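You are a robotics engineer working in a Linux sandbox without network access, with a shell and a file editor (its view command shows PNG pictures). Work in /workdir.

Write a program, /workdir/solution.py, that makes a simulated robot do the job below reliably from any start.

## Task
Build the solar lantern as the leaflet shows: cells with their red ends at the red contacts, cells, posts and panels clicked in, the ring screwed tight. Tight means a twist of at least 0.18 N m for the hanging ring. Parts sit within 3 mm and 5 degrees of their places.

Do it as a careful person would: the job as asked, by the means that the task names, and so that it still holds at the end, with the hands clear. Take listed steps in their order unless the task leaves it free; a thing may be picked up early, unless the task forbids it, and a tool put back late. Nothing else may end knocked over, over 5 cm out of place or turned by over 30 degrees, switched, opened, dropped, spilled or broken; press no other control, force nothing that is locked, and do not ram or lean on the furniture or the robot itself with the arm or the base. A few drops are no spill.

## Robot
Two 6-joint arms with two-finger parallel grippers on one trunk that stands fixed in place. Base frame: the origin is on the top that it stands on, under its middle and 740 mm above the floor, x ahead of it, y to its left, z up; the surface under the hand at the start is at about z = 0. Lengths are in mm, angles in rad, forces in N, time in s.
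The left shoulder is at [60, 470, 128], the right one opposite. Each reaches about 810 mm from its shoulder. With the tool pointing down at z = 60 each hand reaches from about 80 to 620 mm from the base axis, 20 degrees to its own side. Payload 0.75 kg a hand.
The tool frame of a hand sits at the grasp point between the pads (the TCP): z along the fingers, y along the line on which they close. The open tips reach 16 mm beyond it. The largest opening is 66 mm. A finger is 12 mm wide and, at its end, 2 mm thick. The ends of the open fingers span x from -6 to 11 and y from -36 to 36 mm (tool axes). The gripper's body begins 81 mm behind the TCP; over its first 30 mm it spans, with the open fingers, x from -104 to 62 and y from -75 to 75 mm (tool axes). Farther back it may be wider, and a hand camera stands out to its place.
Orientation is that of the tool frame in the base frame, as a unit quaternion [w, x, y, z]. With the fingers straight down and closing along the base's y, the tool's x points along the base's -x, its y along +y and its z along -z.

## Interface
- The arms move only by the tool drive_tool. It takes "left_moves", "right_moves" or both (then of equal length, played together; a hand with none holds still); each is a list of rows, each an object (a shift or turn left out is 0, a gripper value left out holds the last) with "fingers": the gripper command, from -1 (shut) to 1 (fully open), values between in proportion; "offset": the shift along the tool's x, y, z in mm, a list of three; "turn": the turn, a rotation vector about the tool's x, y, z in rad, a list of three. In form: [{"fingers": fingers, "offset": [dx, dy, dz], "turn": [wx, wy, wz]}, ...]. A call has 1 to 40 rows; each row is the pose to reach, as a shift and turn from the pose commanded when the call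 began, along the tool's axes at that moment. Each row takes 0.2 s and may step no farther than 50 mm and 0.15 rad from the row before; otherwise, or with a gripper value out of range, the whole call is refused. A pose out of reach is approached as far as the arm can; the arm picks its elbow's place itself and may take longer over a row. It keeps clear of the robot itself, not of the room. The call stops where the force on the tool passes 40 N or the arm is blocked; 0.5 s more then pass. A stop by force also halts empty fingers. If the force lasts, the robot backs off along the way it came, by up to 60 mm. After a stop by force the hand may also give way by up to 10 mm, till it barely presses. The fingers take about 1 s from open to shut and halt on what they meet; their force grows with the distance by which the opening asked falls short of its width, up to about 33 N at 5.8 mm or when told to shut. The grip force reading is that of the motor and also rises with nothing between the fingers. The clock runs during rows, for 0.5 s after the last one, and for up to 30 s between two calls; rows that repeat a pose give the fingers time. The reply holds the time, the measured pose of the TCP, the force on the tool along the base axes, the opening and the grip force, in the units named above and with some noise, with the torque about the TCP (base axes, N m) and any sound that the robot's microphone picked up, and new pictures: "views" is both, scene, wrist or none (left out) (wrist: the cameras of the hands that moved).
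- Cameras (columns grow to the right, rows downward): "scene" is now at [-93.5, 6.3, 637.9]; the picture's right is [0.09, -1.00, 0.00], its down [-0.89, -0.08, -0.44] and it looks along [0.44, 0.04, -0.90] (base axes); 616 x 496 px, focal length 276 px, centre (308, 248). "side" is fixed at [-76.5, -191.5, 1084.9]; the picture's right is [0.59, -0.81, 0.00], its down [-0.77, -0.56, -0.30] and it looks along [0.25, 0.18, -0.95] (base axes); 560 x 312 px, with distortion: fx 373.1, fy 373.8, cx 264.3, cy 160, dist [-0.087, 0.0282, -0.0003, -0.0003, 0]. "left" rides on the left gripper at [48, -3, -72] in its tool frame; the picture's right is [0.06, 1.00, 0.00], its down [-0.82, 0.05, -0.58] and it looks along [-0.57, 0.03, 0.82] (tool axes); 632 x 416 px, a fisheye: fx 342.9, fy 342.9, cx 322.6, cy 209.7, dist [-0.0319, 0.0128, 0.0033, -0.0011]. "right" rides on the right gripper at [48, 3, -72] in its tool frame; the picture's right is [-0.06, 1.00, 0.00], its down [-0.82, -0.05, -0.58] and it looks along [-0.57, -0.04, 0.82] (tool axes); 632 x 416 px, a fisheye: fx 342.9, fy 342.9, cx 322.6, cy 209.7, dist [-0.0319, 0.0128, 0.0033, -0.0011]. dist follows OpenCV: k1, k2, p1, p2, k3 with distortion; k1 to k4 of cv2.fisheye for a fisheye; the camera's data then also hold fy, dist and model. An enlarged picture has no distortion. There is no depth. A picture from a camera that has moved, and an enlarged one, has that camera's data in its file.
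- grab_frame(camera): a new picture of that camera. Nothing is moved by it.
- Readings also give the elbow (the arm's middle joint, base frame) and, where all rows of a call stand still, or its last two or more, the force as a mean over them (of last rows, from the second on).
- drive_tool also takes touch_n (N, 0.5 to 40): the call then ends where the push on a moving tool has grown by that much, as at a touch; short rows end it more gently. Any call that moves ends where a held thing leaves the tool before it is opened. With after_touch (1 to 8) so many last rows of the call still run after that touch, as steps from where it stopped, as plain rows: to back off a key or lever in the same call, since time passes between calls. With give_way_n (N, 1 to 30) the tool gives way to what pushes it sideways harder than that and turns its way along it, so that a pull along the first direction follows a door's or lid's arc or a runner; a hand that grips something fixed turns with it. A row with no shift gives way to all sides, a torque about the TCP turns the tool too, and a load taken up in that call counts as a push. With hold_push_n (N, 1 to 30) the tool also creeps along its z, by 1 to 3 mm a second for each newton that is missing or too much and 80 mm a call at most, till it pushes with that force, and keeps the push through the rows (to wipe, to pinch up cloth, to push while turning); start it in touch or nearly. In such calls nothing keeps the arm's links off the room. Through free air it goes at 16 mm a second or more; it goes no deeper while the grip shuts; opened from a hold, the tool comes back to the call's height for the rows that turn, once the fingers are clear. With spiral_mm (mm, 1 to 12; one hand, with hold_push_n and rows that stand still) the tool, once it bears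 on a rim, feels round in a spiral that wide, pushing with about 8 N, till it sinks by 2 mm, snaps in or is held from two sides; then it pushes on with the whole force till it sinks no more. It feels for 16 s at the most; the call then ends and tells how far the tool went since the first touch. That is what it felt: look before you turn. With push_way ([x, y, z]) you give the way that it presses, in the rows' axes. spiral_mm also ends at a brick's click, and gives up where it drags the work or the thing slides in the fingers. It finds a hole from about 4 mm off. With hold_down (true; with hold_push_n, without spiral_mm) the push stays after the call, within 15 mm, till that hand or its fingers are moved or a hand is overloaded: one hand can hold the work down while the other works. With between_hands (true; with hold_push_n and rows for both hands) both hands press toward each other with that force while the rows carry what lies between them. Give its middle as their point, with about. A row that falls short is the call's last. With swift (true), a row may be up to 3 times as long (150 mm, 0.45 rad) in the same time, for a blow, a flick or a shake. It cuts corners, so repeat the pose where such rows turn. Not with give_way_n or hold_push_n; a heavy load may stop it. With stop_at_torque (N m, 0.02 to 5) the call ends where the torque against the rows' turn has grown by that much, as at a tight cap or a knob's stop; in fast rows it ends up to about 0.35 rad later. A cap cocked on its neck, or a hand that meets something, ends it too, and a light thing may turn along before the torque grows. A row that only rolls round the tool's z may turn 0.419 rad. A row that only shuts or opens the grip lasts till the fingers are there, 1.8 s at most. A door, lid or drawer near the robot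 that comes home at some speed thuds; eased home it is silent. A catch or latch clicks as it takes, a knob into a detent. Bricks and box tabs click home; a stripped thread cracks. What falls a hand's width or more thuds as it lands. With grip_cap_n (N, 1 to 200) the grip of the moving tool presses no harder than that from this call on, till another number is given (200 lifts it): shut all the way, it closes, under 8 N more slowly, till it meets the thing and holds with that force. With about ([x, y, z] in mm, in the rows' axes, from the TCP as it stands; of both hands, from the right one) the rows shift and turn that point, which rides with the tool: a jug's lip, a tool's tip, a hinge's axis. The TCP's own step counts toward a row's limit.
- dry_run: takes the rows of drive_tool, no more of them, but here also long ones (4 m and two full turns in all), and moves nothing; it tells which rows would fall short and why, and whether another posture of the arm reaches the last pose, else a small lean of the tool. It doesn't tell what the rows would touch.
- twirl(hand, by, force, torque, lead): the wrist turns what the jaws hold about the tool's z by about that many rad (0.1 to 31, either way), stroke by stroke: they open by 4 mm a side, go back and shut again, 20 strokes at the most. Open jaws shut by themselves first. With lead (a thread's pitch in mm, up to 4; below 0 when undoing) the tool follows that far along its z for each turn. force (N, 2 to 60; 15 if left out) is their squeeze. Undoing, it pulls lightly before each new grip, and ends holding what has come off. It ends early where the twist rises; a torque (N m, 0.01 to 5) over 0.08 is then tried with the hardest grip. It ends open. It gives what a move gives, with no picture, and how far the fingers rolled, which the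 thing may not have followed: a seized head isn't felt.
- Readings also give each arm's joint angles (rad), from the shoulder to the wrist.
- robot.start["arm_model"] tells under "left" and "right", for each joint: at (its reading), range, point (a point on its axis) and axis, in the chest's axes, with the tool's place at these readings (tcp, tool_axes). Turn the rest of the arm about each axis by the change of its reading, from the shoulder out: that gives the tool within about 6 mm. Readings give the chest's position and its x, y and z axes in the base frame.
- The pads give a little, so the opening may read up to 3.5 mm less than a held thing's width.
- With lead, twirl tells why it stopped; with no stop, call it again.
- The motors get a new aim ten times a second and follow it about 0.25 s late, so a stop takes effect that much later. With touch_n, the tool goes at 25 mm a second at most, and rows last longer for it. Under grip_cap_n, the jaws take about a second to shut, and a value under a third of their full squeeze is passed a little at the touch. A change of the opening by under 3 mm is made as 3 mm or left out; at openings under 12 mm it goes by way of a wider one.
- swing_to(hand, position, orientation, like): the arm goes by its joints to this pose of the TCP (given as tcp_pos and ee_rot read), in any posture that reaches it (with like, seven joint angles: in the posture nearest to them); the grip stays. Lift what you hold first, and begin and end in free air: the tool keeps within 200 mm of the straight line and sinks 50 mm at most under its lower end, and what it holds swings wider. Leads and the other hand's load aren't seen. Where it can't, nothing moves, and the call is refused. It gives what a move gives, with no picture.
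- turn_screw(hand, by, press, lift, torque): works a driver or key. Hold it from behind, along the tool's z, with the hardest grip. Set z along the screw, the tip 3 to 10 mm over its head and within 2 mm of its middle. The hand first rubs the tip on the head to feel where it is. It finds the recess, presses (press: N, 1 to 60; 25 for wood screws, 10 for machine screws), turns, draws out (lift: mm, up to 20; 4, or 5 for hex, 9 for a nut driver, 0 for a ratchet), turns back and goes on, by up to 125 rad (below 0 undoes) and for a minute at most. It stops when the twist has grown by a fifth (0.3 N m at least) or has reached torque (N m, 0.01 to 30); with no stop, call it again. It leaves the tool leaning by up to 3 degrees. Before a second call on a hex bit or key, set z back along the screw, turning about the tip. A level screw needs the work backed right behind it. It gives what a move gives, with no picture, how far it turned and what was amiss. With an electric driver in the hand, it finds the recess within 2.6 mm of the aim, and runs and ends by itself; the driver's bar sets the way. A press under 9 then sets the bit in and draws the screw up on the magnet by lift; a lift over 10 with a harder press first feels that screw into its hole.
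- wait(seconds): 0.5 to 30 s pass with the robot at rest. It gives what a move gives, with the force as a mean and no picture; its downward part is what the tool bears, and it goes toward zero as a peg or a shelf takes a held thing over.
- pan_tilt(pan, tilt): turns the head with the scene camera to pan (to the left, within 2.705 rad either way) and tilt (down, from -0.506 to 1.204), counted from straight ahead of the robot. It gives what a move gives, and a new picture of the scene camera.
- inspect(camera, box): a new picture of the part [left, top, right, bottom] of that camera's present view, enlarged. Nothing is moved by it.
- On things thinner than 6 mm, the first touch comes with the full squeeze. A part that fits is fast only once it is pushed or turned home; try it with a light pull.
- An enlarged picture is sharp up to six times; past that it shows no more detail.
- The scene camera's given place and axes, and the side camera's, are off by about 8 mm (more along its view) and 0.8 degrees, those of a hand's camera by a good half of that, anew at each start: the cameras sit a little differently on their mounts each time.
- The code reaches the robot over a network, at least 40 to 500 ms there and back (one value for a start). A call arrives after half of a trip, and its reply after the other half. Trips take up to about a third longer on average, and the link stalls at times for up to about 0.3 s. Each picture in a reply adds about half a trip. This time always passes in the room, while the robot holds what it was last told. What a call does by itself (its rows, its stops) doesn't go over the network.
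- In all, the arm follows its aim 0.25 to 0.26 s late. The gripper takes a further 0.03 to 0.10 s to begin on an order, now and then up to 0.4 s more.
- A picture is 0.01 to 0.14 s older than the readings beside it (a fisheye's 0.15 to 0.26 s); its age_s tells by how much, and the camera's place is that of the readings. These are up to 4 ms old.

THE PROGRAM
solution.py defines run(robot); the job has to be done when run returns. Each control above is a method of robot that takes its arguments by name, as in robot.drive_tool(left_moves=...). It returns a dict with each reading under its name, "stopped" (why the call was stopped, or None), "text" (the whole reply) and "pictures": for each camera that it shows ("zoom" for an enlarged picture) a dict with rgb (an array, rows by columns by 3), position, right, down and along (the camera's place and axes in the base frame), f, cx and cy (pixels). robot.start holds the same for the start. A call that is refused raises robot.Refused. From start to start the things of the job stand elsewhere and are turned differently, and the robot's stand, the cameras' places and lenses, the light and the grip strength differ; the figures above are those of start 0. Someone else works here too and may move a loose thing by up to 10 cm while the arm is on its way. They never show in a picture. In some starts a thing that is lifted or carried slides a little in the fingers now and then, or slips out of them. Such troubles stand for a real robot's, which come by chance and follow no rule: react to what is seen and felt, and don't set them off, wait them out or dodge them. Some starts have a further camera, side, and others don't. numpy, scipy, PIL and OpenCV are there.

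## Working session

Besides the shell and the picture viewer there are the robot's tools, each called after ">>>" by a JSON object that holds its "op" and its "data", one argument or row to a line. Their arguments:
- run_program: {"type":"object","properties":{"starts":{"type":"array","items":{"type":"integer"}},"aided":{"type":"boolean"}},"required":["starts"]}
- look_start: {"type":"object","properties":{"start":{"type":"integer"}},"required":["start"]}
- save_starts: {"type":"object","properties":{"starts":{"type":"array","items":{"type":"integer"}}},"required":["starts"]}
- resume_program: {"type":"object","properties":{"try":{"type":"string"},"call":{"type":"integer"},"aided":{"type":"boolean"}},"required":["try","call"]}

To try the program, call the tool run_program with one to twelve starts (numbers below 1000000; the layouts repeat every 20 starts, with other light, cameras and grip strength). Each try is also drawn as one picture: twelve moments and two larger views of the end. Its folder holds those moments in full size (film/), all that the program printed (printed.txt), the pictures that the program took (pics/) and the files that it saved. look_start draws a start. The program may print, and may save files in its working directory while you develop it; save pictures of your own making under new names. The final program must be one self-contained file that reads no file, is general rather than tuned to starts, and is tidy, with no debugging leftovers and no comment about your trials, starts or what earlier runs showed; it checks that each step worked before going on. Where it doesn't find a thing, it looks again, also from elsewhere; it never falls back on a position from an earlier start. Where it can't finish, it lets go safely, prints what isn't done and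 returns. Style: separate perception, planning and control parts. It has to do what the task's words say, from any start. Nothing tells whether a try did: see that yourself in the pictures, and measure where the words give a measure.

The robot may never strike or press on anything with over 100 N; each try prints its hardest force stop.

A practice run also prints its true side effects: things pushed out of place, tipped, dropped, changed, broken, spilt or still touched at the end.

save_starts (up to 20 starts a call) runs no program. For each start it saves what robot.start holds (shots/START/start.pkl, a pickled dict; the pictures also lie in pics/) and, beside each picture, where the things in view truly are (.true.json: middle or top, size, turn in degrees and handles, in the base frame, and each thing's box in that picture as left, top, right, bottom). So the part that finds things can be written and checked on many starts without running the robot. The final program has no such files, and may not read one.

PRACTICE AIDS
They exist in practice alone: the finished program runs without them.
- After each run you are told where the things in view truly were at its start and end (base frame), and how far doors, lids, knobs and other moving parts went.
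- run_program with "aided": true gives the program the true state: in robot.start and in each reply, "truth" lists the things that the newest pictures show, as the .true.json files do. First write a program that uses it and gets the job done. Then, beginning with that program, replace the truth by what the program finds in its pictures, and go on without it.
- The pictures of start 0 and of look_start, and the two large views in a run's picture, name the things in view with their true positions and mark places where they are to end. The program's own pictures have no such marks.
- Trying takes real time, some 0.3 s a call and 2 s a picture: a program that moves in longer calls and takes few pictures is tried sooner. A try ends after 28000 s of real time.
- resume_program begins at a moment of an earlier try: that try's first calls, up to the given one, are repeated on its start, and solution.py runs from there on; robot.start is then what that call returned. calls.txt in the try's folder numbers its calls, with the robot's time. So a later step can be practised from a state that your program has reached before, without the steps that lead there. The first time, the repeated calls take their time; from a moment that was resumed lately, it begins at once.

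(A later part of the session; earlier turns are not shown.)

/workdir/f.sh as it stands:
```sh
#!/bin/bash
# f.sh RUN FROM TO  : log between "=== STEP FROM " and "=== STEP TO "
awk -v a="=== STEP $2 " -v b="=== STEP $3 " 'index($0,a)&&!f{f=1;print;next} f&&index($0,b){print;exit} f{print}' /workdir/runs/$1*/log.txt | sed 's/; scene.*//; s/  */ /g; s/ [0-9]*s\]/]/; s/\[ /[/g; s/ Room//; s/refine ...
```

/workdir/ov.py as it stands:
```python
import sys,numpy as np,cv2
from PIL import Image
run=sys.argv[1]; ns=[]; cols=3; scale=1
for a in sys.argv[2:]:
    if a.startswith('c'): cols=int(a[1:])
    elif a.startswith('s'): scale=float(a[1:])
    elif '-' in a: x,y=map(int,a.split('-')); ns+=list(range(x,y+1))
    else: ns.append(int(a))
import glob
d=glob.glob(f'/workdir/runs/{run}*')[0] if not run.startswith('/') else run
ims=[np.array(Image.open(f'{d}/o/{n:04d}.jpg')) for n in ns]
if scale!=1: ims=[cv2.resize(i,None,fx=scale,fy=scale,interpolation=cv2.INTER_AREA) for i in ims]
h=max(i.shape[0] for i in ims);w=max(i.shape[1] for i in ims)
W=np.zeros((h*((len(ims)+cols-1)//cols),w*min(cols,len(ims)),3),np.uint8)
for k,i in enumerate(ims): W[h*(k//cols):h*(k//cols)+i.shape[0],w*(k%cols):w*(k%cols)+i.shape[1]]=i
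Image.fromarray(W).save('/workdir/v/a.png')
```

>>> {"op": "run_program", "data": {
  "starts": [97,98,99,100,101,102,103,104,105,106,107,108],
  "aided": true
}}

```text
start 97: the program ran to its end; ended at 1912 s after 1110 calls; force stops 0; side effects: none; picture: runs/049_start97/film.png
truly, at the start (base frame, mm): lantern base middle [205.0, -22.0, 80.0], turned -93.0 degrees; lantern deck middle [105.0, -210.0, 22.0], turned -90.0 degrees; led column middle [255.0, -330.0, 36.0], turned -90.0 degrees; mirror cone middle [195.0, -330.0, 15.0], turned -90.0 degrees; wide frosted pane middle [201.0, 339.0, 50.0], turned -86.0 degrees; narrow frosted pane middle [208.0, 229.0, 50.0], turned -86.0 degrees; wide frosted pane middle [261.0, 343.0, 50.0], turned -86.0 degrees; narrow frosted pane middle [268.0, 233.0, 50.0], turned -86.0 degrees; lantern roof middle [230.0, -210.0, 20.0], turned -90.0 degrees; red seal middle [130.0, -330.0, 12.0], turned -90.0 degrees; lantern cell middle [40.0, 328.0, 20.0], turned -86.0 degrees; lantern cell middle [47.0, 218.0, 20.0], turned -86.0 degrees; corner post middle [118.0, 353.0, 55.0], turned -86.0 degrees; corner post middle [122.0, 303.0, 55.0], turned -86.0 degrees; corner post middle [125.0, 254.0, 55.0], turned -86.0 degrees; corner post middle [129.0, 204.0, 55.0], turned -86.0 degrees
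truly, at the end (base frame, mm): lantern base middle [200.0, 30.0, 80.0], turned -97.0 degrees; lantern deck middle [201.0, 30.0, 38.0], turned -98.0 degrees; led column middle [202.0, 30.0, 80.0], turned 82.0 degrees; mirror cone middle [201.0, 30.0, 115.0], turned 55.0 degrees; wide frosted pane middle [237.0, 25.0, 81.0], turned -98.0 degrees; narrow frosted pane middle [195.0, -16.0, 81.0], turned -8.0 degrees; wide frosted pane middle [166.0, 35.0, 81.0], turned -98.0 degrees; narrow frosted pane middle [207.0, 75.0, 81.0], turned -8.0 degrees; lantern roof middle [202.0, 30.0, 130.0], turned -98.0 degrees; red seal middle [201.0, 30.0, 146.0], turned 84.0 degrees; lantern cell middle [181.0, 32.0, 16.0], turned -97.0 degrees; lantern cell middle [222.0, 27.0, 16.0], turned -98.0 degrees; corner post middle [172.0, 80.0, 78.0], turned -98.0 degrees; corner post middle [243.0, 71.0, 78.0], turned -98.0 degrees; corner post middle [160.0, -11.0, 78.0], turned -98.0 degrees; corner post middle [231.0, -21.0, 78.0], turned -98.0 degrees
Step 14: the roof is not where it was seen.
Step 14: the roof sticks.
done 18 unheard 0

start 98: the program ran to its end; ended at 2151 s after 1168 calls; force stops 0; side effects: none; picture: runs/049_start98/film.png
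truly, at the start (base frame, mm): lantern base middle [218.0, 17.0, 80.0], turned -72.0 degrees; lantern deck middle [105.0, -210.0, 22.0], turned -90.0 degrees; led column middle [255.0, -330.0, 36.0], turned -90.0 degrees; mirror cone middle [195.0, -330.0, 15.0], turned -90.0 degrees; wide frosted pane middle [203.0, 337.0, 50.0], turned -92.0 degrees; narrow frosted pane middle [199.0, 227.0, 50.0], turned -92.0 degrees; wide frosted pane middle [263.0, 335.0, 50.0], turned -92.0 degrees; narrow frosted pane middle [259.0, 225.0, 50.0], turned -92.0 degrees; lantern roof middle [230.0, -210.0, 20.0], turned -90.0 degrees; red seal middle [130.0, -330.0, 12.0], turned -90.0 degrees; lantern cell middle [42.0, 343.0, 20.0], turned -92.0 degrees; lantern cell middle [38.0, 233.0, 20.0], turned -92.0 degrees; corner post middle [123.0, 360.0, 55.0], turned -92.0 degrees; corner post middle [121.0, 310.0, 55.0], turned -92.0 degrees; corner post middle [119.0, 260.0, 55.0], turned -92.0 degrees; corner post middle [117.0, 210.0, 55.0], turned -92.0 degrees
truly, at the end (base frame, mm): lantern base middle [206.0, 28.0, 80.0], turned -75.0 degrees; lantern deck middle [207.0, 29.0, 38.0], turned 105.0 degrees; led column middle [207.0, 29.0, 80.0], turned 150.0 degrees; mirror cone middle [207.0, 29.0, 115.0], turned 105.0 degrees; wide frosted pane middle [173.0, 20.0, 81.0], turned -75.0 degrees; narrow frosted pane middle [195.0, 73.0, 81.0], turned -165.0 degrees; wide frosted pane middle [242.0, 39.0, 81.0], turned -75.0 degrees; narrow frosted pane middle [219.0, -15.0, 81.0], turned -165.0 degrees; lantern roof middle [207.0, 29.0, 130.0], turned -75.0 degrees; red seal middle [207.0, 29.0, 146.0], turned 77.0 degrees; lantern cell middle [187.0, 23.0, 16.0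], turned -75.0 degrees; lantern cell middle [227.0, 34.0, 15.0], turned -75.0 degrees; corner post middle [161.0, 64.0, 78.0], turned -75.0 degrees; corner post middle [230.0, 83.0, 78.0], turned -75.0 degrees; corner post middle [185.0, -25.0, 77.0], turned -75.0 degrees; corner post middle [254.0, -6.0, 78.0], turned -75.0 degrees
Step 17: the solar panel doesn't click.
done 18 unheard 0

start 99: the program ran to its end; ended at 1648 s after 1001 calls; force stops 0; side effects: none; picture: runs/049_start99/film.png
truly, at the start (base frame, mm): lantern base middle [215.0, 23.0, 80.0], turned -89.0 degrees; lantern deck middle [105.0, -210.0, 22.0], turned -90.0 degrees; led column middle [255.0, -330.0, 36.0], turned -90.0 degrees; mirror cone middle [195.0, -330.0, 15.0], turned -90.0 degrees; wide frosted pane middle [209.0, 334.0, 50.0], turned -88.0 degrees; narrow frosted pane middle [213.0, 224.0, 50.0], turned -88.0 degrees; wide frosted pane middle [269.0, 336.0, 50.0], turned -88.0 degrees; narrow frosted pane middle [272.0, 226.0, 50.0], turned -88.0 degrees; lantern roof middle [230.0, -210.0, 20.0], turned -90.0 degrees; red seal middle [130.0, -330.0, 12.0], turned -90.0 degrees; lantern cell middle [48.0, 329.0, 20.0], turned -88.0 degrees; lantern cell middle [51.0, 219.0, 20.0], turned -88.0 degrees; corner post middle [127.0, 352.0, 55.0], turned -88.0 degrees; corner post middle [129.0, 302.0, 55.0], turned -88.0 degrees; corner post middle [130.0, 252.0, 55.0], turned -88.0 degrees; corner post middle [132.0, 202.0, 55.0], turned -88.0 degrees
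truly, at the end (base frame, mm): lantern base middle [221.0, 21.0, 80.0], turned -89.0 degrees; lantern deck middle [222.0, 22.0, 38.0], turned -89.0 degrees; led column middle [222.0, 22.0, 80.0], turned 136.0 degrees; mirror cone middle [222.0, 22.0, 115.0], turned 150.0 degrees; wide frosted pane middle [257.0, 23.0, 81.0], turned -89.0 degrees; narrow frosted pane middle [223.0, -24.0, 81.0], turned 1.0 degrees; wide frosted pane middle [186.0, 22.0, 81.0], turned -89.0 degrees; narrow frosted pane middle [221.0, 68.0, 81.0], turned 1.0 degrees; lantern roof middle [222.0, 22.0, 130.0], turned -89.0 degrees; red seal middle [222.0, 22.0, 146.0], turned 62.0 degrees; lantern cell middle [201.0, 21.0, 15.0], turned -89.0 degrees; lantern cell middle [243.0, 22.0, 16.0], turned -90.0 degrees; corner post middle [185.0, 67.0, 77.0], turned -90.0 degrees; corner post middle [257.0, 68.0, 78.0], turned -90.0 degrees; corner post middle [186.0, -25.0, 78.0], turned -89.0 degrees; corner post middle [258.0, -24.0, 78.0], turned 1.0 degrees
done 18 unheard 0

start 100: the program ran to its end; ended at 1761 s after 1111 calls; force stops 0; side effects: none; picture: runs/049_start100/film.png
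truly, at the start (base frame, mm): lantern base middle [192.0, -27.0, 80.0], turned -71.0 degrees; lantern deck middle [105.0, -210.0, 22.0], turned -90.0 degrees; led column middle [255.0, -330.0, 36.0], turned -90.0 degrees; mirror cone middle [195.0, -330.0, 15.0], turned -90.0 degrees; wide frosted pane middle [213.0, 332.0, 50.0], turned -89.0 degrees; narrow frosted pane middle [214.0, 222.0, 50.0], turned -89.0 degrees; wide frosted pane middle [273.0, 333.0, 50.0], turned -89.0 degrees; narrow frosted pane middle [274.0, 223.0, 50.0], turned -89.0 degrees; lantern roof middle [230.0, -210.0, 20.0], turned -90.0 degrees; red seal middle [130.0, -330.0, 12.0], turned -90.0 degrees; lantern cell middle [52.0, 330.0, 20.0], turned -89.0 degrees; lantern cell middle [53.0, 220.0, 20.0], turned -89.0 degrees; corner post middle [131.0, 351.0, 55.0], turned -89.0 degrees; corner post middle [132.0, 301.0, 55.0], turned -89.0 degrees; corner post middle [133.0, 251.0, 55.0], turned -89.0 degrees; corner post middle [133.0, 201.0, 55.0], turned -89.0 degrees
truly, at the end (base frame, mm): lantern base middle [200.0, 29.0, 80.0], turned -83.0 degrees; lantern deck middle [201.0, 29.0, 38.0], turned 97.0 degrees; led column middle [201.0, 29.0, 80.0], turned 52.0 degrees; mirror cone middle [201.0, 29.0, 115.0], turned 71.0 degrees; wide frosted pane middle [237.0, 34.0, 81.0], turned -83.0 degrees; narrow frosted pane middle [207.0, -17.0, 81.0], turned -173.0 degrees; wide frosted pane middle [166.0, 25.0, 81.0], turned -83.0 degrees; narrow frosted pane middle [196.0, 75.0, 81.0], turned -173.0 degrees; lantern roof middle [201.0, 29.0, 130.0], turned -83.0 degrees; red seal middle [201.0, 29.0, 146.0], turned 130.0 degrees; lantern cell middle [180.0, 27.0, 15.0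], turned -83.0 degrees; lantern cell middle [222.0, 32.0, 16.0], turned -83.0 degrees; corner post middle [160.0, 70.0, 78.0], turned -83.0 degrees; corner post middle [231.0, 79.0, 77.0], turned -83.0 degrees; corner post middle [171.0, -21.0, 78.0], turned -83.0 degrees; corner post middle [243.0, -12.0, 78.0], turned -83.0 degrees
Step 5: the mirror cone doesn't enter.
done 18 unheard 0

start 101: the program ran to its end; ended at 2240 s after 1127 calls; force stops 0; side effects: none; picture: runs/049_start101/film.png
truly, at the start (base frame, mm): lantern base middle [227.0, -4.0, 80.0], turned -77.0 degrees; lantern deck middle [105.0, -210.0, 22.0], turned -90.0 degrees; led column middle [255.0, -330.0, 36.0], turned -90.0 degrees; mirror cone middle [195.0, -330.0, 15.0], turned -90.0 degrees; wide frosted pane middle [201.0, 335.0, 50.0], turned -88.0 degrees; narrow frosted pane middle [205.0, 225.0, 50.0], turned -88.0 degrees; wide frosted pane middle [261.0, 337.0, 50.0], turned -88.0 degrees; narrow frosted pane middle [265.0, 227.0, 50.0], turned -88.0 degrees; lantern roof middle [230.0, -210.0, 20.0], turned -90.0 degrees; red seal middle [130.0, -330.0, 12.0], turned -90.0 degrees; lantern cell middle [39.0, 328.0, 20.0], turned -88.0 degrees; lantern cell middle [44.0, 218.0, 20.0], turned -88.0 degrees; corner post middle [118.0, 351.0, 55.0], turned -88.0 degrees; corner post middle [120.0, 301.0, 55.0], turned -88.0 degrees; corner post middle [122.0, 251.0, 55.0], turned -88.0 degrees; corner post middle [124.0, 202.0, 55.0], turned -88.0 degrees
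truly, at the end (base frame, mm): lantern base middle [198.0, 26.0, 80.0], turned -77.0 degrees; lantern deck middle [199.0, 27.0, 38.0], turned 103.0 degrees; led column middle [199.0, 27.0, 80.0], turned 148.0 degrees; mirror cone middle [199.0, 27.0, 115.0], turned 162.0 degrees; wide frosted pane middle [121.0, -53.0, 2.0], turned -76.0 degrees; narrow frosted pane middle [205.0, 225.0, 50.0], turned -88.0 degrees; wide frosted pane middle [235.0, 35.0, 82.0], turned -77.0 degrees; narrow frosted pane middle [265.0, 227.0, 50.0], turned -88.0 degrees; lantern roof middle [230.0, -210.0, 20.0], turned -90.0 degrees; red seal middle [130.0, -330.0, 12.0], turned -90.0 degrees; lantern cell middle [178.0, 21.0, 16.0], turned -77.0 degrees; lantern cell middle [219.0, 31.0, 15.0], turned -78.0 degrees; corner post middle [154.0, 63.0, 78.0], turned -77.0 degrees; corner post middle [224.0, 80.0, 78.0], turned -77.0 degrees; corner post middle [175.0, -26.0, 78.0], turned -167.0 degrees; corner post middle [245.0, -10.0, 78.0], turned -76.0 degrees
Step 10: the wide pane doesn't enter.
Step 10: the wide pane slipped out of the fingers.
Step 11: no wide pane is to be found.
Step 11: no wide pane is to be found.
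Step 11: no wide pane is to be found.
Step 11: no wide pane is to be found.
Step 11: no wide pane is to be found.
Step 11: no wide pane is to be found.
Step 11: no wide pane is to be found.
Step 11: no wide pane is to be found.
Step 11: no wide pane is to be found.
Step 11: no wide pane is to be found.
done 10 unheard 0

start 102: the program ran to its end; ended at 1640 s after 1039 calls; force stops 0; side effects: none; picture: runs/049_start102/film.png
truly, at the start (base frame, mm): lantern base middle [216.0, 5.0, 80.0], turned -110.0 degrees; lantern deck middle [105.0, -210.0, 22.0], turned -90.0 degrees; led column middle [255.0, -330.0, 36.0], turned -90.0 degrees; mirror cone middle [195.0, -330.0, 15.0], turned -90.0 degrees; wide frosted pane middle [194.0, 336.0, 50.0], turned -90.0 degrees; narrow frosted pane middle [195.0, 226.0, 50.0], turned -90.0 degrees; wide frosted pane middle [254.0, 337.0, 50.0], turned -90.0 degrees; narrow frosted pane middle [255.0, 227.0, 50.0], turned -90.0 degrees; lantern roof middle [230.0, -210.0, 20.0], turned -90.0 degrees; red seal middle [130.0, -330.0, 12.0], turned -90.0 degrees; lantern cell middle [33.0, 335.0, 20.0], turned -90.0 degrees; lantern cell middle [34.0, 225.0, 20.0], turned -90.0 degrees; corner post middle [113.0, 356.0, 55.0], turned -90.0 degrees; corner post middle [113.0, 306.0, 55.0], turned -90.0 degrees; corner post middle [114.0, 256.0, 55.0], turned -90.0 degrees; corner post middle [114.0, 206.0, 55.0], turned -90.0 degrees
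truly, at the end (base frame, mm): lantern base middle [214.0, 31.0, 80.0], turned -110.0 degrees; lantern deck middle [215.0, 31.0, 38.0], turned 70.0 degrees; led column middle [216.0, 31.0, 80.0], turned 70.0 degrees; mirror cone middle [215.0, 31.0, 115.0], turned 71.0 degrees; wide frosted pane middle [249.0, 18.0, 81.0], turned -110.0 degrees; narrow frosted pane middle [199.0, -12.0, 81.0], turned -20.0 degrees; wide frosted pane middle [182.0, 44.0, 81.0], turned -110.0 degrees; narrow frosted pane middle [231.0, 74.0, 81.0], turned -21.0 degrees; lantern roof middle [216.0, 31.0, 130.0], turned -110.0 degrees; red seal middle [215.0, 30.0, 146.0], turned 74.0 degrees; lantern cell middle [196.0, 37.0, 15.0], turned -111.0 degrees; lantern cell middle [235.0, 23.0, 16.0], turned -110.0 degrees; corner post middle [197.0, 86.0, 78.0], turned -111.0 degrees; corner post middle [265.0, 61.0, 78.0], turned -20.0 degrees; corner post middle [165.0, 0.0, 78.0], turned -110.0 degrees; corner post middle [233.0, -25.0, 77.0], turned -21.0 degrees
Step 3: the deck is not where it was seen.
done 18 unheard 0

start 103: the program ran to its end; ended at 1565 s after 1011 calls; force stops 0; side effects: none; picture: runs/049_start103/film.png
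truly, at the start (base frame, mm): lantern base middle [207.0, 27.0, 80.0], turned -92.0 degrees; lantern deck middle [105.0, -210.0, 22.0], turned -90.0 degrees; led column middle [255.0, -330.0, 36.0], turned -90.0 degrees; mirror cone middle [195.0, -330.0, 15.0], turned -90.0 degrees; wide frosted pane middle [208.0, 331.0, 50.0], turned -91.0 degrees; narrow frosted pane middle [207.0, 221.0, 50.0], turned -91.0 degrees; wide frosted pane middle [268.0, 330.0, 50.0], turned -91.0 degrees; narrow frosted pane middle [267.0, 220.0, 50.0], turned -91.0 degrees; lantern roof middle [230.0, -210.0, 20.0], turned -90.0 degrees; red seal middle [130.0, -330.0, 12.0], turned -90.0 degrees; lantern cell middle [47.0, 333.0, 20.0], turned -91.0 degrees; lantern cell middle [45.0, 223.0, 20.0], turned -91.0 degrees; corner post middle [127.0, 352.0, 55.0], turned -91.0 degrees; corner post middle [126.0, 302.0, 55.0], turned -91.0 degrees; corner post middle [126.0, 252.0, 55.0], turned -91.0 degrees; corner post middle [125.0, 202.0, 55.0], turned -91.0 degrees
truly, at the end (base frame, mm): lantern base middle [211.0, 30.0, 80.0], turned -90.0 degrees; lantern deck middle [212.0, 30.0, 38.0], turned 90.0 degrees; led column middle [212.0, 30.0, 80.0], turned 90.0 degrees; mirror cone middle [212.0, 30.0, 115.0], turned 92.0 degrees; wide frosted pane middle [177.0, 31.0, 81.0], turned -90.0 degrees; narrow frosted pane middle [212.0, 76.0, 81.0], turned 0.0 degrees; wide frosted pane middle [248.0, 30.0, 81.0], turned -90.0 degrees; narrow frosted pane middle [212.0, -15.0, 81.0], turned 0.0 degrees; lantern roof middle [213.0, 30.0, 130.0], turned -90.0 degrees; red seal middle [212.0, 30.0, 146.0], turned 91.0 degrees; lantern cell middle [191.0, 30.0, 16.0], turned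 -90.0 degrees; lantern cell middle [233.0, 30.0, 15.0], turned -91.0 degrees; corner post middle [177.0, 76.0, 78.0], turned -90.0 degrees; corner post middle [249.0, 76.0, 78.0], turned -91.0 degrees; corner post middle [176.0, -16.0, 77.0], turned -90.0 degrees; corner post middle [248.0, -16.0, 78.0], turned -90.0 degrees
Step 3: the deck is not where it was seen.
done 18 unheard 0

start 104: the program ran to its end; ended at 1665 s after 1044 calls; force stops 0; side effects: none; picture: runs/049_start104/film.png
truly, at the start (base frame, mm): lantern base middle [201.0, -4.0, 80.0], turned -90.0 degrees; lantern deck middle [105.0, -210.0, 22.0], turned -90.0 degrees; led column middle [255.0, -330.0, 36.0], turned -90.0 degrees; mirror cone middle [195.0, -330.0, 15.0], turned -90.0 degrees; wide frosted pane middle [211.0, 337.0, 50.0], turned -88.0 degrees; narrow frosted pane middle [214.0, 227.0, 50.0], turned -88.0 degrees; wide frosted pane middle [271.0, 339.0, 50.0], turned -88.0 degrees; narrow frosted pane middle [274.0, 229.0, 50.0], turned -88.0 degrees; lantern roof middle [230.0, -210.0, 20.0], turned -90.0 degrees; red seal middle [130.0, -330.0, 12.0], turned -90.0 degrees; lantern cell middle [49.0, 332.0, 20.0], turned -88.0 degrees; lantern cell middle [53.0, 222.0, 20.0], turned -88.0 degrees; corner post middle [129.0, 355.0, 55.0], turned -88.0 degrees; corner post middle [130.0, 305.0, 55.0], turned -88.0 degrees; corner post middle [132.0, 255.0, 55.0], turned -88.0 degrees; corner post middle [133.0, 205.0, 55.0], turned -88.0 degrees
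truly, at the end (base frame, mm): lantern base middle [189.0, 33.0, 80.0], turned -102.0 degrees; lantern deck middle [190.0, 33.0, 38.0], turned -102.0 degrees; led column middle [191.0, 33.0, 80.0], turned 123.0 degrees; mirror cone middle [191.0, 33.0, 115.0], turned 51.0 degrees; wide frosted pane middle [225.0, 25.0, 81.0], turned -102.0 degrees; narrow frosted pane middle [181.0, -12.0, 81.0], turned 168.0 degrees; wide frosted pane middle [155.0, 40.0, 81.0], turned -102.0 degrees; narrow frosted pane middle [199.0, 78.0, 81.0], turned -12.0 degrees; lantern roof middle [190.0, 32.0, 130.0], turned -101.0 degrees; red seal middle [190.0, 32.0, 146.0], turned 110.0 degrees; lantern cell middle [170.0, 37.0, 15.0], turned -102.0 degrees; lantern cell middle [211.0, 28.0, 16.0], turned -102.0 degrees; corner post middle [164.0, 85.0, 78.0], turned -101.0 degrees; corner post middle [235.0, 70.0, 78.0], turned -102.0 degrees; corner post middle [146.0, -5.0, 77.0], turned -102.0 degrees; corner post middle [216.0, -20.0, 78.0], turned -101.0 degrees
done 18 unheard 0

start 105: the program ran to its end; ended at 1618 s after 1023 calls; force stops 0; side effects: none; picture: runs/049_start105/film.png
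truly, at the start (base frame, mm): lantern base middle [196.0, 21.0, 80.0], turned -101.0 degrees; lantern deck middle [105.0, -210.0, 22.0], turned -90.0 degrees; led column middle [255.0, -330.0, 36.0], turned -90.0 degrees; mirror cone middle [195.0, -330.0, 15.0], turned -90.0 degrees; wide frosted pane middle [220.0, 337.0, 50.0], turned -91.0 degrees; narrow frosted pane middle [218.0, 227.0, 50.0], turned -91.0 degrees; wide frosted pane middle [280.0, 336.0, 50.0], turned -91.0 degrees; narrow frosted pane middle [278.0, 226.0, 50.0], turned -91.0 degrees; lantern roof middle [230.0, -210.0, 20.0], turned -90.0 degrees; red seal middle [130.0, -330.0, 12.0], turned -90.0 degrees; lantern cell middle [58.0, 341.0, 20.0], turned -91.0 degrees; lantern cell middle [56.0, 231.0, 20.0], turned -91.0 degrees; corner post middle [139.0, 359.0, 55.0], turned -91.0 degrees; corner post middle [138.0, 309.0, 55.0], turned -91.0 degrees; corner post middle [137.0, 259.0, 55.0], turned -91.0 degrees; corner post middle [136.0, 209.0, 55.0], turned -91.0 degrees
truly, at the end (base frame, mm): lantern base middle [194.0, 28.0, 80.0], turned -109.0 degrees; lantern deck middle [196.0, 27.0, 38.0], turned -109.0 degrees; led column middle [196.0, 27.0, 80.0], turned 71.0 degrees; mirror cone middle [195.0, 27.0, 115.0], turned 133.0 degrees; wide frosted pane middle [161.0, 39.0, 81.0], turned -109.0 degrees; narrow frosted pane middle [210.0, 70.0, 81.0], turned -19.0 degrees; wide frosted pane middle [230.0, 15.0, 81.0], turned -109.0 degrees; narrow frosted pane middle [181.0, -16.0, 81.0], turned -19.0 degrees; lantern roof middle [196.0, 27.0, 130.0], turned -109.0 degrees; red seal middle [196.0, 27.0, 146.0], turned 134.0 degrees; lantern cell middle [176.0, 34.0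, 16.0], turned -109.0 degrees; lantern cell middle [215.0, 20.0, 15.0], turned -109.0 degrees; corner post middle [177.0, 82.0, 78.0], turned -109.0 degrees; corner post middle [245.0, 59.0, 78.0], turned -109.0 degrees; corner post middle [147.0, -5.0, 77.0], turned -19.0 degrees; corner post middle [215.0, -28.0, 78.0], turned -110.0 degrees
done 18 unheard 0

start 106: the program ran to its end; ended at 391 s after 198 calls; force stops 0; side effects: none; picture: runs/049_start106/film.png
truly, at the start (base frame, mm): lantern base middle [217.0, 59.0, 80.0], turned -81.0 degrees; lantern deck middle [105.0, -210.0, 22.0], turned -90.0 degrees; led column middle [255.0, -330.0, 36.0], turned -90.0 degrees; mirror cone middle [195.0, -330.0, 15.0], turned -90.0 degrees; wide frosted pane middle [204.0, 338.0, 50.0], turned -90.0 degrees; narrow frosted pane middle [203.0, 228.0, 50.0], turned -90.0 degrees; wide frosted pane middle [264.0, 338.0, 50.0], turned -90.0 degrees; narrow frosted pane middle [263.0, 228.0, 50.0], turned -90.0 degrees; lantern roof middle [230.0, -210.0, 20.0], turned -90.0 degrees; red seal middle [130.0, -330.0, 12.0], turned -90.0 degrees; lantern cell middle [42.0, 338.0, 20.0], turned -90.0 degrees; lantern cell middle [42.0, 228.0, 20.0], turned -90.0 degrees; corner post middle [122.0, 358.0, 55.0], turned -90.0 degrees; corner post middle [122.0, 308.0, 55.0], turned -90.0 degrees; corner post middle [122.0, 258.0, 55.0], turned -90.0 degrees; corner post middle [122.0, 208.0, 55.0], turned -90.0 degrees
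truly, at the end (base frame, mm): lantern base middle [201.0, 29.0, 80.0], turned -81.0 degrees; lantern deck middle [105.0, -210.0, 22.0], turned -90.0 degrees; led column middle [255.0, -330.0, 36.0], turned -90.0 degrees; mirror cone middle [195.0, -330.0, 15.0], turned -90.0 degrees; wide frosted pane middle [204.0, 338.0, 50.0], turned -90.0 degrees; narrow frosted pane middle [204.0, 228.0, 50.0], turned -90.0 degrees; wide frosted pane middle [264.0, 338.0, 50.0], turned -90.0 degrees; narrow frosted pane middle [264.0, 228.0, 50.0], turned -90.0 degrees; lantern roof middle [230.0, -210.0, 20.0], turned -90.0 degrees; red seal middle [130.0, -330.0, 12.0], turned -90.0 degrees; lantern cell middle [182.0, 26.0, 16.0], turned -80.0 degrees; lantern cell middle [223.0, 33.0, 15.0], turned -81.0 degrees; corner post middle [122.0, 358.0, 55.0], turned -90.0 degrees; corner post middle [122.0, 308.0, 55.0], turned -90.0 degrees; corner post middle [122.0, 258.0, 55.0], turned -90.0 degrees; corner post middle [122.0, 208.0, 55.0], turned -90.0 degrees
Step 3: there is no free route.
Step 3: there is no free route.
Step 3: there is no free route.
Step 3: there is no free route.
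Step 3: there is no free route.
Step 3: there is no free route.
Step 3: there is no free route.
Step 3: there is no free route.
Step 3: there is no free route.
Step 3: there is no free route.
done 2 unheard 0

start 107: the program ran to its end; ended at 1875 s after 1135 calls; force stops 0; side effects: none; picture: runs/049_start107/film.png
truly, at the start (base frame, mm): lantern base middle [212.0, -13.0, 80.0], turned -73.0 degrees; lantern deck middle [105.0, -210.0, 22.0], turned -90.0 degrees; led column middle [255.0, -330.0, 36.0], turned -90.0 degrees; mirror cone middle [195.0, -330.0, 15.0], turned -90.0 degrees; wide frosted pane middle [206.0, 340.0, 50.0], turned -88.0 degrees; narrow frosted pane middle [211.0, 230.0, 50.0], turned -88.0 degrees; wide frosted pane middle [266.0, 343.0, 50.0], turned -88.0 degrees; narrow frosted pane middle [270.0, 233.0, 50.0], turned -88.0 degrees; lantern roof middle [230.0, -210.0, 20.0], turned -90.0 degrees; red seal middle [130.0, -330.0, 12.0], turned -90.0 degrees; lantern cell middle [45.0, 333.0, 20.0], turned -88.0 degrees; lantern cell middle [49.0, 223.0, 20.0], turned -88.0 degrees; corner post middle [124.0, 357.0, 55.0], turned -88.0 degrees; corner post middle [126.0, 307.0, 55.0], turned -88.0 degrees; corner post middle [128.0, 257.0, 55.0], turned -88.0 degrees; corner post middle [130.0, 207.0, 55.0], turned -88.0 degrees
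truly, at the end (base frame, mm): lantern base middle [212.0, 23.0, 80.0], turned -71.0 degrees; lantern deck middle [213.0, 24.0, 38.0], turned 108.0 degrees; led column middle [213.0, 24.0, 80.0], turned 63.0 degrees; mirror cone middle [213.0, 24.0, 115.0], turned 166.0 degrees; wide frosted pane middle [247.0, 36.0, 81.0], turned -72.0 degrees; narrow frosted pane middle [227.0, -20.0, 81.0], turned 19.0 degrees; wide frosted pane middle [178.0, 13.0, 81.0], turned -72.0 degrees; narrow frosted pane middle [198.0, 68.0, 81.0], turned 18.0 degrees; lantern roof middle [213.0, 24.0, 130.0], turned -71.0 degrees; red seal middle [213.0, 24.0, 146.0], turned 83.0 degrees; lantern cell middle [193.0, 17.0, 16.0], turned -71.0 degrees; lantern cell middle [233.0, 30.0, 15.0], turned -72.0 degrees; corner post middle [164.0, 56.0, 78.0], turned -71.0 degrees; corner post middle [233.0, 79.0, 77.0], turned -71.0 degrees; corner post middle [193.0, -31.0, 77.0], turned -71.0 degrees; corner post middle [262.0, -8.0, 78.0], turned -71.0 degrees
Step 3: the deck is not where it was seen.
Step 15: the seal doesn't go home.
done 18 unheard 0

start 108: the program ran to its end; ended at 1705 s after 1073 calls; force stops 0; side effects: none; picture: runs/049_start108/film.png
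truly, at the start (base frame, mm): lantern base middle [219.0, 30.0, 80.0], turned -106.0 degrees; lantern deck middle [105.0, -210.0, 22.0], turned -90.0 degrees; led column middle [255.0, -330.0, 36.0], turned -90.0 degrees; mirror cone middle [195.0, -330.0, 15.0], turned -90.0 degrees; wide frosted pane middle [225.0, 343.0, 50.0], turned -89.0 degrees; narrow frosted pane middle [227.0, 233.0, 50.0], turned -89.0 degrees; wide frosted pane middle [285.0, 344.0, 50.0], turned -89.0 degrees; narrow frosted pane middle [287.0, 234.0, 50.0], turned -89.0 degrees; lantern roof middle [230.0, -210.0, 20.0], turned -90.0 degrees; red seal middle [130.0, -330.0, 12.0], turned -90.0 degrees; lantern cell middle [63.0, 339.0, 20.0], turned -89.0 degrees; lantern cell middle [66.0, 229.0, 20.0], turned -89.0 degrees; corner post middle [143.0, 361.0, 55.0], turned -89.0 degrees; corner post middle [144.0, 311.0, 55.0], turned -89.0 degrees; corner post middle [145.0, 261.0, 55.0], turned -89.0 degrees; corner post middle [146.0, 211.0, 55.0], turned -89.0 degrees
truly, at the end (base frame, mm): lantern base middle [202.0, 29.0, 80.0], turned -109.0 degrees; lantern deck middle [203.0, 29.0, 38.0], turned -109.0 degrees; led column middle [203.0, 29.0, 80.0], turned 71.0 degrees; mirror cone middle [203.0, 29.0, 115.0], turned 74.0 degrees; wide frosted pane middle [236.0, 18.0, 81.0], turned -109.0 degrees; narrow frosted pane middle [188.0, -14.0, 81.0], turned -19.0 degrees; wide frosted pane middle [169.0, 41.0, 81.0], turned -109.0 degrees; narrow frosted pane middle [218.0, 73.0, 81.0], turned -19.0 degrees; lantern roof middle [203.0, 29.0, 130.0], turned -109.0 degrees; red seal middle [203.0, 29.0, 146.0], turned 73.0 degrees; lantern cell middle [183.0, 35.0, 15.0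], turned -109.0 degrees; lantern cell middle [223.0, 21.0, 15.0], turned -110.0 degrees; corner post middle [184.0, 84.0, 77.0], turned -109.0 degrees; corner post middle [252.0, 60.0, 78.0], turned -19.0 degrees; corner post middle [154.0, -3.0, 78.0], turned -109.0 degrees; corner post middle [222.0, -26.0, 77.0], turned -19.0 degrees
Step 17: the solar panel slipped out of the fingers.
done 18 unheard 0
```

```bash
cd /workdir; W=200 ./f.sh 049_start106 2 3 'confirm' | head -40; echo; W=200 ./f.sh 049_start101 9 10 'confirm' | head -130
```

```text
[197] === STEP 2 call 197 real 543 setbacks 0
[197] > install deck (0.0,0.0,23.0 y0.0 l0.0)
[197] > fetch deck (0.0,0.0,23.0 y0.0 l0.0)
[197] > take deck Grasp
[197] > grasp deck Grasp
[197] ! travel there is no free route
[197] ! grasp there is no free route
[197] ! take there is no free route
[197] ! fetch there is no free route
[197] ! install there is no free route
[197] === STEP 2r1 call 197
[197] > recover
[197] > withdraw left
[197] ! travel there is no free route
[197] ! recover there is no free route
[197] === STEP 2r2 call 197
[197] > recover
[197] > withdraw left
[197] ! travel there is no free route
[197] ! recover there is no free route
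[197] === STEP 2r3 call 197
[197] > recover
[197] > withdraw left
[197] ! travel there is no free route
[197] ! recover there is no free route
[197] === STEP 2r4 call 197
[197] > recover
[197] > withdraw left
[197] ! travel there is no free route
[197] ! recover there is no free route
[197] === STEP 2r5 call 197
[197] > recover
[197] > withdraw left
[197] ! travel there is no free route
[197] ! recover there is no free route
[197] === STEP 2r6 call 197
[197] > recover
[197] > withdraw left
[197] ! travel there is no free route
[197] ! recover there is no free route

[487] === STEP 9 call 487 real 992 setbacks 0
[487] > install wide pane (0.0,36.0,39.0 y0.0 l0.0)
[487] > fetch wide pane (0.0,36.0,39.0 y0.0 l0.0)
[487] > take wide pane Grasp
[487] > grasp wide pane Grasp
[488] < travel (212.6,346.5,137.9 y92.5 l175.8) miss [0.24 -0.88 -0.83][-0.03 0.14 0.05] F[2.6 -4.8 2.3] w37.0
[489] > locate left wide pane
[492] track wide pane [171, 172] 0.99/201 1.00/162 => -2.2 1.7 0.8 |-1.1 0.1 -0.0
[492] < locate 2.91 
[494] < slide (207.7,343.0,113.9 y92.4 l176.5) miss [0.74 0.21 0. ][0.16 0.07 0.07] F[1. 0.8 3.8] w15.4
[495] < slide (207.0,341.9,94.0 y92.4 l176.5) miss [-0.52 0.43 0.46][-0.02 0.1 -0.01] F[0.8 -1.8 3.4] w15.4
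[497] < slide (206.5,342.5,118.5 y92.3 l176.4) miss [0.44 0.14 -0.45][-0.14 0.05 -0. ] F[0.2 -0.5 -3.4] w1.8
[497] < fetch left 
[497] > insert left (0.0,36.0,39.0 y0.0 l0.0)
[498] < travel (238.9,40.4,225.2 y102.6 l177.0) miss [-0.46 0.82 0.62][-0.06 -0.22 -0.03] F[-3.4 9.7 -4.2] w1.8 load(-0.8,36.2,139.6 y180.0 l0.2)
[498] > enter left (-0.0,36.0,39.0 y180.0 l0.0)
[498] > size_up left (-0.0,36.0,39.0 y180.0 l0.0)
[499] > check_pane left
[501] R [173] wide pane 0.86/164 ; pinch -0.0 -0.4 -0.0 |-0.2 0.0 0.4
[501] ends -1.7 0.0 -1.0 |0.0 0.2 0.0
[501] R [174] wide pane 0.80/146 ; pinch 0.0 -0.1 0.0 |-0.1 -0.0 0.0
[502] < travel (239.1,42.3,224.1 y103.0 l176.8) miss [-0.02 0.4 1.24][0.1 -0.27 0.03] F[4.5 -10.7 3.8] w1.8 load(-0.5,36.7,140.2 y-180.0 l0.3)
[505] R [175, 176] deck 0.79/228, post 0.83/323, post 0.91/181, post 0.92/273, post 0.90/136, wide pane 0.07/11 ; base -0.7 0.3 -0.1 |0.0 0.2 0.1
[506] < slide (238.7,44.5,220.2 y103.1 l175.7) miss [-0.11 -0.36 0.4 ][-0.1 -0.03 0.09] F[4.3 -11.9 3.2] w1.8 load(0.0,35.9,135.4 y-179.9 l1.4)
[507] < dip (239.4,42.6,209.4 y103.1 l177.0) 7 miss [-1.04 0.27 6.45]  F[-2.8 5. -2.1] w1.8 load(-0.9,35.1,130.4 y179.7 l0.7)
[510] R [177, 178] deck 0.77/219, post 0.81/336, post 0.92/164, post 0.90/245, post 0.89/141, wide pane 0.19/31 ; base -0.0 -0.3 0.1 |-0.0 0.2 -0.0
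[511] < dip (239.3,42.6,209.6 y103.1 l177.0) 3.50 miss [0.74 0.04 4.97]  F[-0.2 1.8 1.6] w1.8 load(-0.2,36.7,129.0 y179.9 l0.8)
[512] < dip (239.3,42.6,209.6 y103.1 l177.0) -4.50 miss [0.71 -0.96 3.88]  F[-1.2 3.7 7.4] w1.8 load(0.7,36.4,127.9 y-179.8 l0.7)
[513] < dip (239.3,42.6,209.6 y103.1 l177.0) -7 miss [0.28 -2.37 2.16]  F[-2. 4.2 6.5] w1.8 load(2.0,35.7,126.2 y179.7 l0.6)
[514] < slide (239.4,41.1,224.5 y102.8 l176.4) miss [-0.09 -0.29 -4.57][0.41 0.18 -0.06] F[-2.5 7.2 -4. ] w1.8 load(1.6,35.4,134.4 y179.7 l0.2)
[514] < enter False 
[514] > enter left (-0.0,36.0,39.0 y180.0 l0.0)
[514] > size_up left (-0.0,36.0,39.0 y180.0 l0.0)
[515] > check_pane left
[517] R [179] wide pane 0.84/149 ; pinch -0.0 -0.0 0.0 |-0.1 0.0 0.4
[517] ends -1.0 0.0 0.0 |0.0 0.0 -0.0
[517] R [180] wide pane 0.84/145 ; pinch 0.0 -0.0 0.0 |-0.0 -0.0 0.0
[518] < travel (239.1,43.6,224.5 y103.5 l177.0) miss [0.37 0.02 -0.53][-0.11 -0.23 0.03] F[4.7 -8.5 2.1] w1.8 load(-0.1,36.6,138.5 y-180.0 l0.3)
[521] R [181, 182] deck 0.78/225, post 0.67/236, post 0.92/166, post 0.85/174, post 0.90/133, wide pane 0.06/9 ; base -0.1 -0.1 0.1 |-0.0 0.2 0.1
[522] < slide (238.2,45.7,220.3 y103.6 l175.6) miss [-0.48 0.37 0.43][0.03 -0.09 -0.1 ] F[4. -11.6 3.5] w1.8 load(-0.9,35.7,135.4 y179.9 l1.3)
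[523] < dip (239.0,43.8,209.5 y103.6 l176.9) 7 miss [-0.54 0.29 7.41]  F[0.2 2. 0.8] w1.8 load(-0.7,35.5,131.4 y-180.0 l0.9)
[526] R [183, 184] deck 0.75/216, post 0.75/316, post 0.90/161, post 0.92/254, post 0.88/138, wide pane 0.10/17 ; base -0.3 0.1 0.2 |0.0 0.2 0.0
[527] < dip (238.9,44.0,209.6 y103.7 l177.0) 3.50 miss [-0.14 0.13 2.76]  F[-2.3 4.4 0. ] w1.8 load(-0.5,35.9,126.8 y179.8 l0.4)
[528] < dip (238.9,44.0,209.6 y103.7 l177.0) -4.50 miss [-0. -0.1 2.53]  F[-1.1 6.6 5.9] w1.8 load(-0.3,36.0,126.5 y179.8 l0.2)
[529] < dip (238.9,44.0,209.6 y103.7 l177.0) -7 miss [0.38 -0.7 2.25]  F[-0.5 3. 7.7] w1.8 load(0.4,36.3,126.2 y-180.0 l0.3)
[530] < slide (239.1,43.7,224.6 y103.7 l176.7) miss [0.11 0.01 -2.37][0.17 0.06 -0.02] F[-3.4 7.8 -4.7] w1.8 load(0.1,36.3,136.6 y-180.0 l0.1)
[530] < enter False 
[530] > enter left (-0.0,36.0,39.0 y180.0 l0.0)
[530] > size_up left (-0.0,36.0,39.0 y180.0 l0.0)
[531] > check_pane left
[533] R [185] wide pane 0.80/138 ; pinch -0.0 -0.0 0.0 |0.2 0.0 0.1
[533] ends -0.5 -0.0 -0.5 |0.0 0.0 0.0
[533] R [186] wide pane 0.80/134 ; pinch -0.0 -0.1 -0.0 |-0.0 0.0 -0.0
[534] < travel (238.9,44.5,224.1 y103.7 l177.0) miss [-0.92 0.42 -0.1 ][-0.13 0.05 -0.01] F[3.9 -9.4 1.3] w1.8 load(-0.9,35.1,138.9 y180.0 l0.1)
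[537] R [187, 188] deck 0.76/227, post 0.76/314, post 0.92/181, post 0.93/250, post 0.86/133, wide pane 0.03/5 ; base -0.0 0.3 0.1 |0.0 0.2 0.2
[538] < slide (239.0,46.6,219.8 y104.0 l175.7) miss [0.99 0.03 0.41][0.02 0.08 0.2 ] F[5.3 -11. 3.8] w1.8 load(-0.1,37.8,135.4 y-179.8 l1.3)
[539] < dip (239.8,44.8,209.0 y104.0 l177.0) 7 miss [-0.24 1.01 6.64]  F[-3.2 4.7 -0.8] w1.8 load(-1.2,36.8,130.6 y180.0 l0.6)
[542] R [189, 190] deck 0.77/230, post 0.65/230, post 0.92/160, post 0.87/172, post 0.88/142, wide pane 0.07/12 ; base -0.1 -0.2 0.0 |-0.0 0.2 0.0
[543] < dip (239.8,44.9,208.9 y104.0 l177.0) 3.50 miss [-0.4 0.68 4.09]  F[-2.1 1.8 0.9] w1.8 load(-0.9,36.5,128.1 y180.0 l0.3)
[544] < dip (239.8,44.9,208.9 y104.0 l177.0) -4.50 miss [-0.12 -0.05 2.58]  F[-1.6 6.1 6.8] w1.8 load(-0.1,36.6,126.6 y180.0 l0.3)
[545] < dip (239.8,44.9,208.9 y104.0 l177.0) -7 miss [0.67 -1.74 1.55]  F[-1.2 4.4 5.7] w1.8 load(1.7,37.0,125.6 y180.0 l0.2)
[546] < slide (240.6,43.4,223.9 y104.0 l176.8) miss [0.11 -0.19 -0.37][0.23 0.09 -0.05] F[-4. 8.1 -5.6] w1.8 load(1.5,37.0,138.6 y179.9 l0.2)
[546] < enter False 
[546] ! insert the wide pane doesn't enter
[546] ! install the wide pane doesn't enter
[546] === STEP 9r1 call 546
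[546] > recover
[546] > square_up left
[546] > resting_place left
[546] < resting_place (90.0,-80.0,0.0 y103.9 l0.0) 
[547] < travel (88.2,-72.9,115.5 y103.9 l177.0) miss [-2.6 0.94 -2.62][0.17 0.03 0.05] F[-0.4 1.6 1.7] w1.8 load(76.2,-138.9,26.6 y-179.0 l0.1)
[548] < slide (88.2,-72.9,88.5 y103.9 l177.0) 5.00 miss [-2.56 0.84 11.94][-0.44 0.12 -0.37] F[-1.4 -1.1 16.8] w1.8 load(77.2,-139.3,14.3 y-179.5 l0.7)
[550] < slide (88.2,-72.9,85.5 y103.9 l177.0) miss [0.87 1.08 -3.25][0.33 -0.2 -0.2 ] F[1.1 -1.6 0.9] w7.6 load(76.8,-135.2,-4.0 y-179.3 l0.3)
[551] < slide (88.2,-72.9,85.5 y103.9 l177.0) miss [0.88 0.17 2.28][-0.06 -0.21 0.09] F[0.6 -0.1 -4.8] w7.6 load(78.2,-135.4,1.6 y-179.0 l0.4)
[552] < slide (88.2,-72.9,85.5 y103.9 l177.0) miss [-0.31 0.15 -1.92][0.28 0.14 -0.1 ] F[0.3 4.7 1.3] w7.6 load(77.4,-137.0,-2.7 y-179.2 l0.1)
[554] ! slide the wide pane slipped out of the fingers
[554] ! square_up the wide pane slipped out of the fingers
[554] ! recover the wide pane slipped out of the fingers
[554] === STEP 9r2 call 554
[554] > recover
[554] > withdraw left
[556] < slide (87.4,-72.3,132.2 y103.9 l177.2) miss [0.33 0.15 3.78][-0.58 -0.03 0.04] F[0.7 -5.1 -2.6] w6.0
[557] < travel (340.0,423.1,240.0 y170.5 l180.0) miss [-0.36 -0.03 -0.91][0.05 0.37 -0.35] F[6.4 -0.4 3. ] w6.0
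[557] > withdraw right
[557] > find_lantern
[558] track deck [191] 0.87/727 | 0.88/728 | 0.88/728 => -0.4 0.2 0.2 |-0.1 0.0 0.1
[558] > survey
[562] found 0 of 1 [192, 193, 194, 195] 
[563] === STEP 9 call 563 real 1137 setbacks 2
[563] > install wide pane (0.0,36.0,39.0 y0.0 l0.0)
[563] > fetch wide pane (0.0,36.0,39.0 y0.0 l0.0)
[563] > take wide pane Grasp
[563] > grasp wide pane Grasp
[564] < travel (271.4,350.1,137.9 y92.3 l176.7) miss [1.27 0.34 -0.15][0.06 0.17 0.43] F[5.1 -2.2 1.8] w6.0
[565] > locate left wide pane
[568] track wide pane [196, 197] 0.96/219 0.95/150 => -1.9 4.1 0.3 |0.1 -0.2 0.2
[568] < locate 4.51 
[570] < slide (267.0,346.4,113.4 y92.4 l176.8) miss [2.03 0.2 1.09][0.13 0.11 0.18] F[0.9 0.4 3.8] w14.5
[571] < slide (266.5,345.4,93.5 y92.4 l176.8) miss [0.57 -0.37 1.08][-0.16 0.04 -0.11] F[0.9 -0.4 3.8] w14.5
[573] < slide (266.6,345.2,119.0 y92.3 l176.6) miss [0.77 -0.6 0.54][-0.15 0.08 -0.23] F[0. -0.5 -5. ] w1.8
[573] < fetch left 
[573] > insert left (0.0,36.0,39.0 y0.0 l0.0)
[574] < travel (239.5,41.2,226.4 y103.1 l177.1) miss [-0.49 0.76 1.7 ][-0.2 0.12 -0. ] F[-3.5 10.7 -6. ] w1.8 load(-1.0,35.3,140.7 y180.0 l0.2)
[574] > enter left (0.0,36.0,39.0 y180.0 l0.0)
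[574] > size_up left (0.0,36.0,39.0 y180.0 l0.0)
[575] > check_pane left
[577] R [198] wide pane 0.73/157 ; pinch -0.0 0.4 -0.0 |0.1 -0.0 -0.1
[577] ends -2.7 0.0 -0.0 |-0.0 0.2 0.0
[577] R [199] wide pane 0.86/176 ; pinch 0.0 -0.0 0.0 |-0.0 0.0 0.0
[578] < travel (238.5,43.8,226.2 y103.0 l176.9) miss [-0.54 0.42 -0.58][0.05 -0.07 0.1 ] F[5.7 -10.8 4.3] w1.8 load(-1.0,35.6,138.4 y-179.9 l0.1)
[581] R [200, 201] deck 0.77/215, post 0.84/332, post 0.92/165, post 0.91/261, post 0.89/136, wide pane 0.79/147 ; base 0.6 -0.1 -0.1 |0.0 0.2 -0.1
[582] < slide (236.7,45.1,221.8 y102.9 l175.5) miss [-0.16 -0.25 -0.45][0.04 -0.12 -0.25] F[4.4 -11.2 3.7] w1.8 load(-0.4,35.2,134.6 y179.7 l1.4)
[583] < dip (237.5,43.2,211.0 y102.9 l176.8) 7 miss [-0.43 0.38 7.16]  F[-2.2 3.3 -0.2] w1.8 load(-1.0,34.9,131.2 y179.9 l0.9)
[586] R [202, 203] deck 0.75/212, post 0.82/327, post 0.93/166, post 0.90/252, post 0.88/134, wide pane 0.74/120 ; base -0.3 -0.1 -0.1 |0.0 0.2 -0.0
[587] < dip (237.4,43.4,211.0 y102.9 l176.9) 3.50 miss [-0.3 0.15 3.96]  F[-1.6 3.8 -1.2] w1.8 load(-0.8,35.0,128.0 y-179.9 l0.5)
[588] < dip (237.4,43.4,211.0 y102.9 l176.9) -4.50 miss [-0.22 -0.29 -2.82]  F[-1.1 3. 0.7] w1.8 load(-0.3,35.0,121.2 y-180.0 l0.3)
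[589] < dip (237.4,43.4,211.0 y102.9 l176.9) -7 miss [0.3 0.15 -6.84]  F[-3.6 6.5 -3.1] w1.8 load(-0.6,35.6,117.2 y-179.9 l0.8)
[589] < enter True 
[589] > lower left (0.0,36.0,39.0 y180.0 l0.0)
[590] < slide (238.2,43.4,199.0 y102.9 l176.9) miss [0.31 0.35 0.74][-0.05 -0.18 0.18] F[4.2 -10.4 2.3] w1.8 load(-0.4,36.7,112.7 y-179.8 l0.2)
[591] < slide (238.2,43.4,176.0 y102.9 l176.9) miss [-0.16 0.15 0.13][-0.01 -0.14 0.15] F[1.4 -1.8 2.5] w1.8 load(-0.3,36.1,89.1 y-179.9 l0.1)
[592] < slide (238.2,43.4,136.0 y102.9 l176.9) miss [0.16 -0.01 0.73][0.06 0.02 0.28] F[-0.5 -1.5 3.5] w1.8 load(-0.1,36.2,49.7 y-179.7 l0.1)
[593] < slide (238.2,43.4,130.0 y102.9 l176.9) miss [0.49 0.01 0.64][-0.14 -0.19 0.14] F[0.2 -1.8 3.2] w1.8 load(0.4,36.7,43.7 y-179.9 l0.2)
[594] < relax F[2.7 -5.8 2.3] w1.8 load(0.3,36.7,43.3 y-179.9 l0.2)
[597] R [204, 205] deck 0.74/295, post 0.86/650, post 0.84/143, post 0.86/137, post 0.86/209, wide pane 0.61/45 ; base 0.4 0.2 0.1 |0.1 0.2 0.2
[597] < lower True 
[597] < insert (0.0,36.0,39.0 y180.0 l0.0) 
[597] > fasten left (0.0,36.0,39.0 y180.0 l0.0)
[597] > let_go left base (0.0,36.0,39.0 y180.0 l0.0)
[599] < slide (238.1,45.5,170.1 y103.1 l176.5) miss [0.15 -0.56 1.46][0.14 -0.06 -0.19] F[-0.3 -0.3 -3.8] w10.8
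```

```bash
cd /workdir; python3 ov.py 049_start101 173 174 175 176 178 189 200 201 203 c3 s0.8
```

```text
(no output)
```

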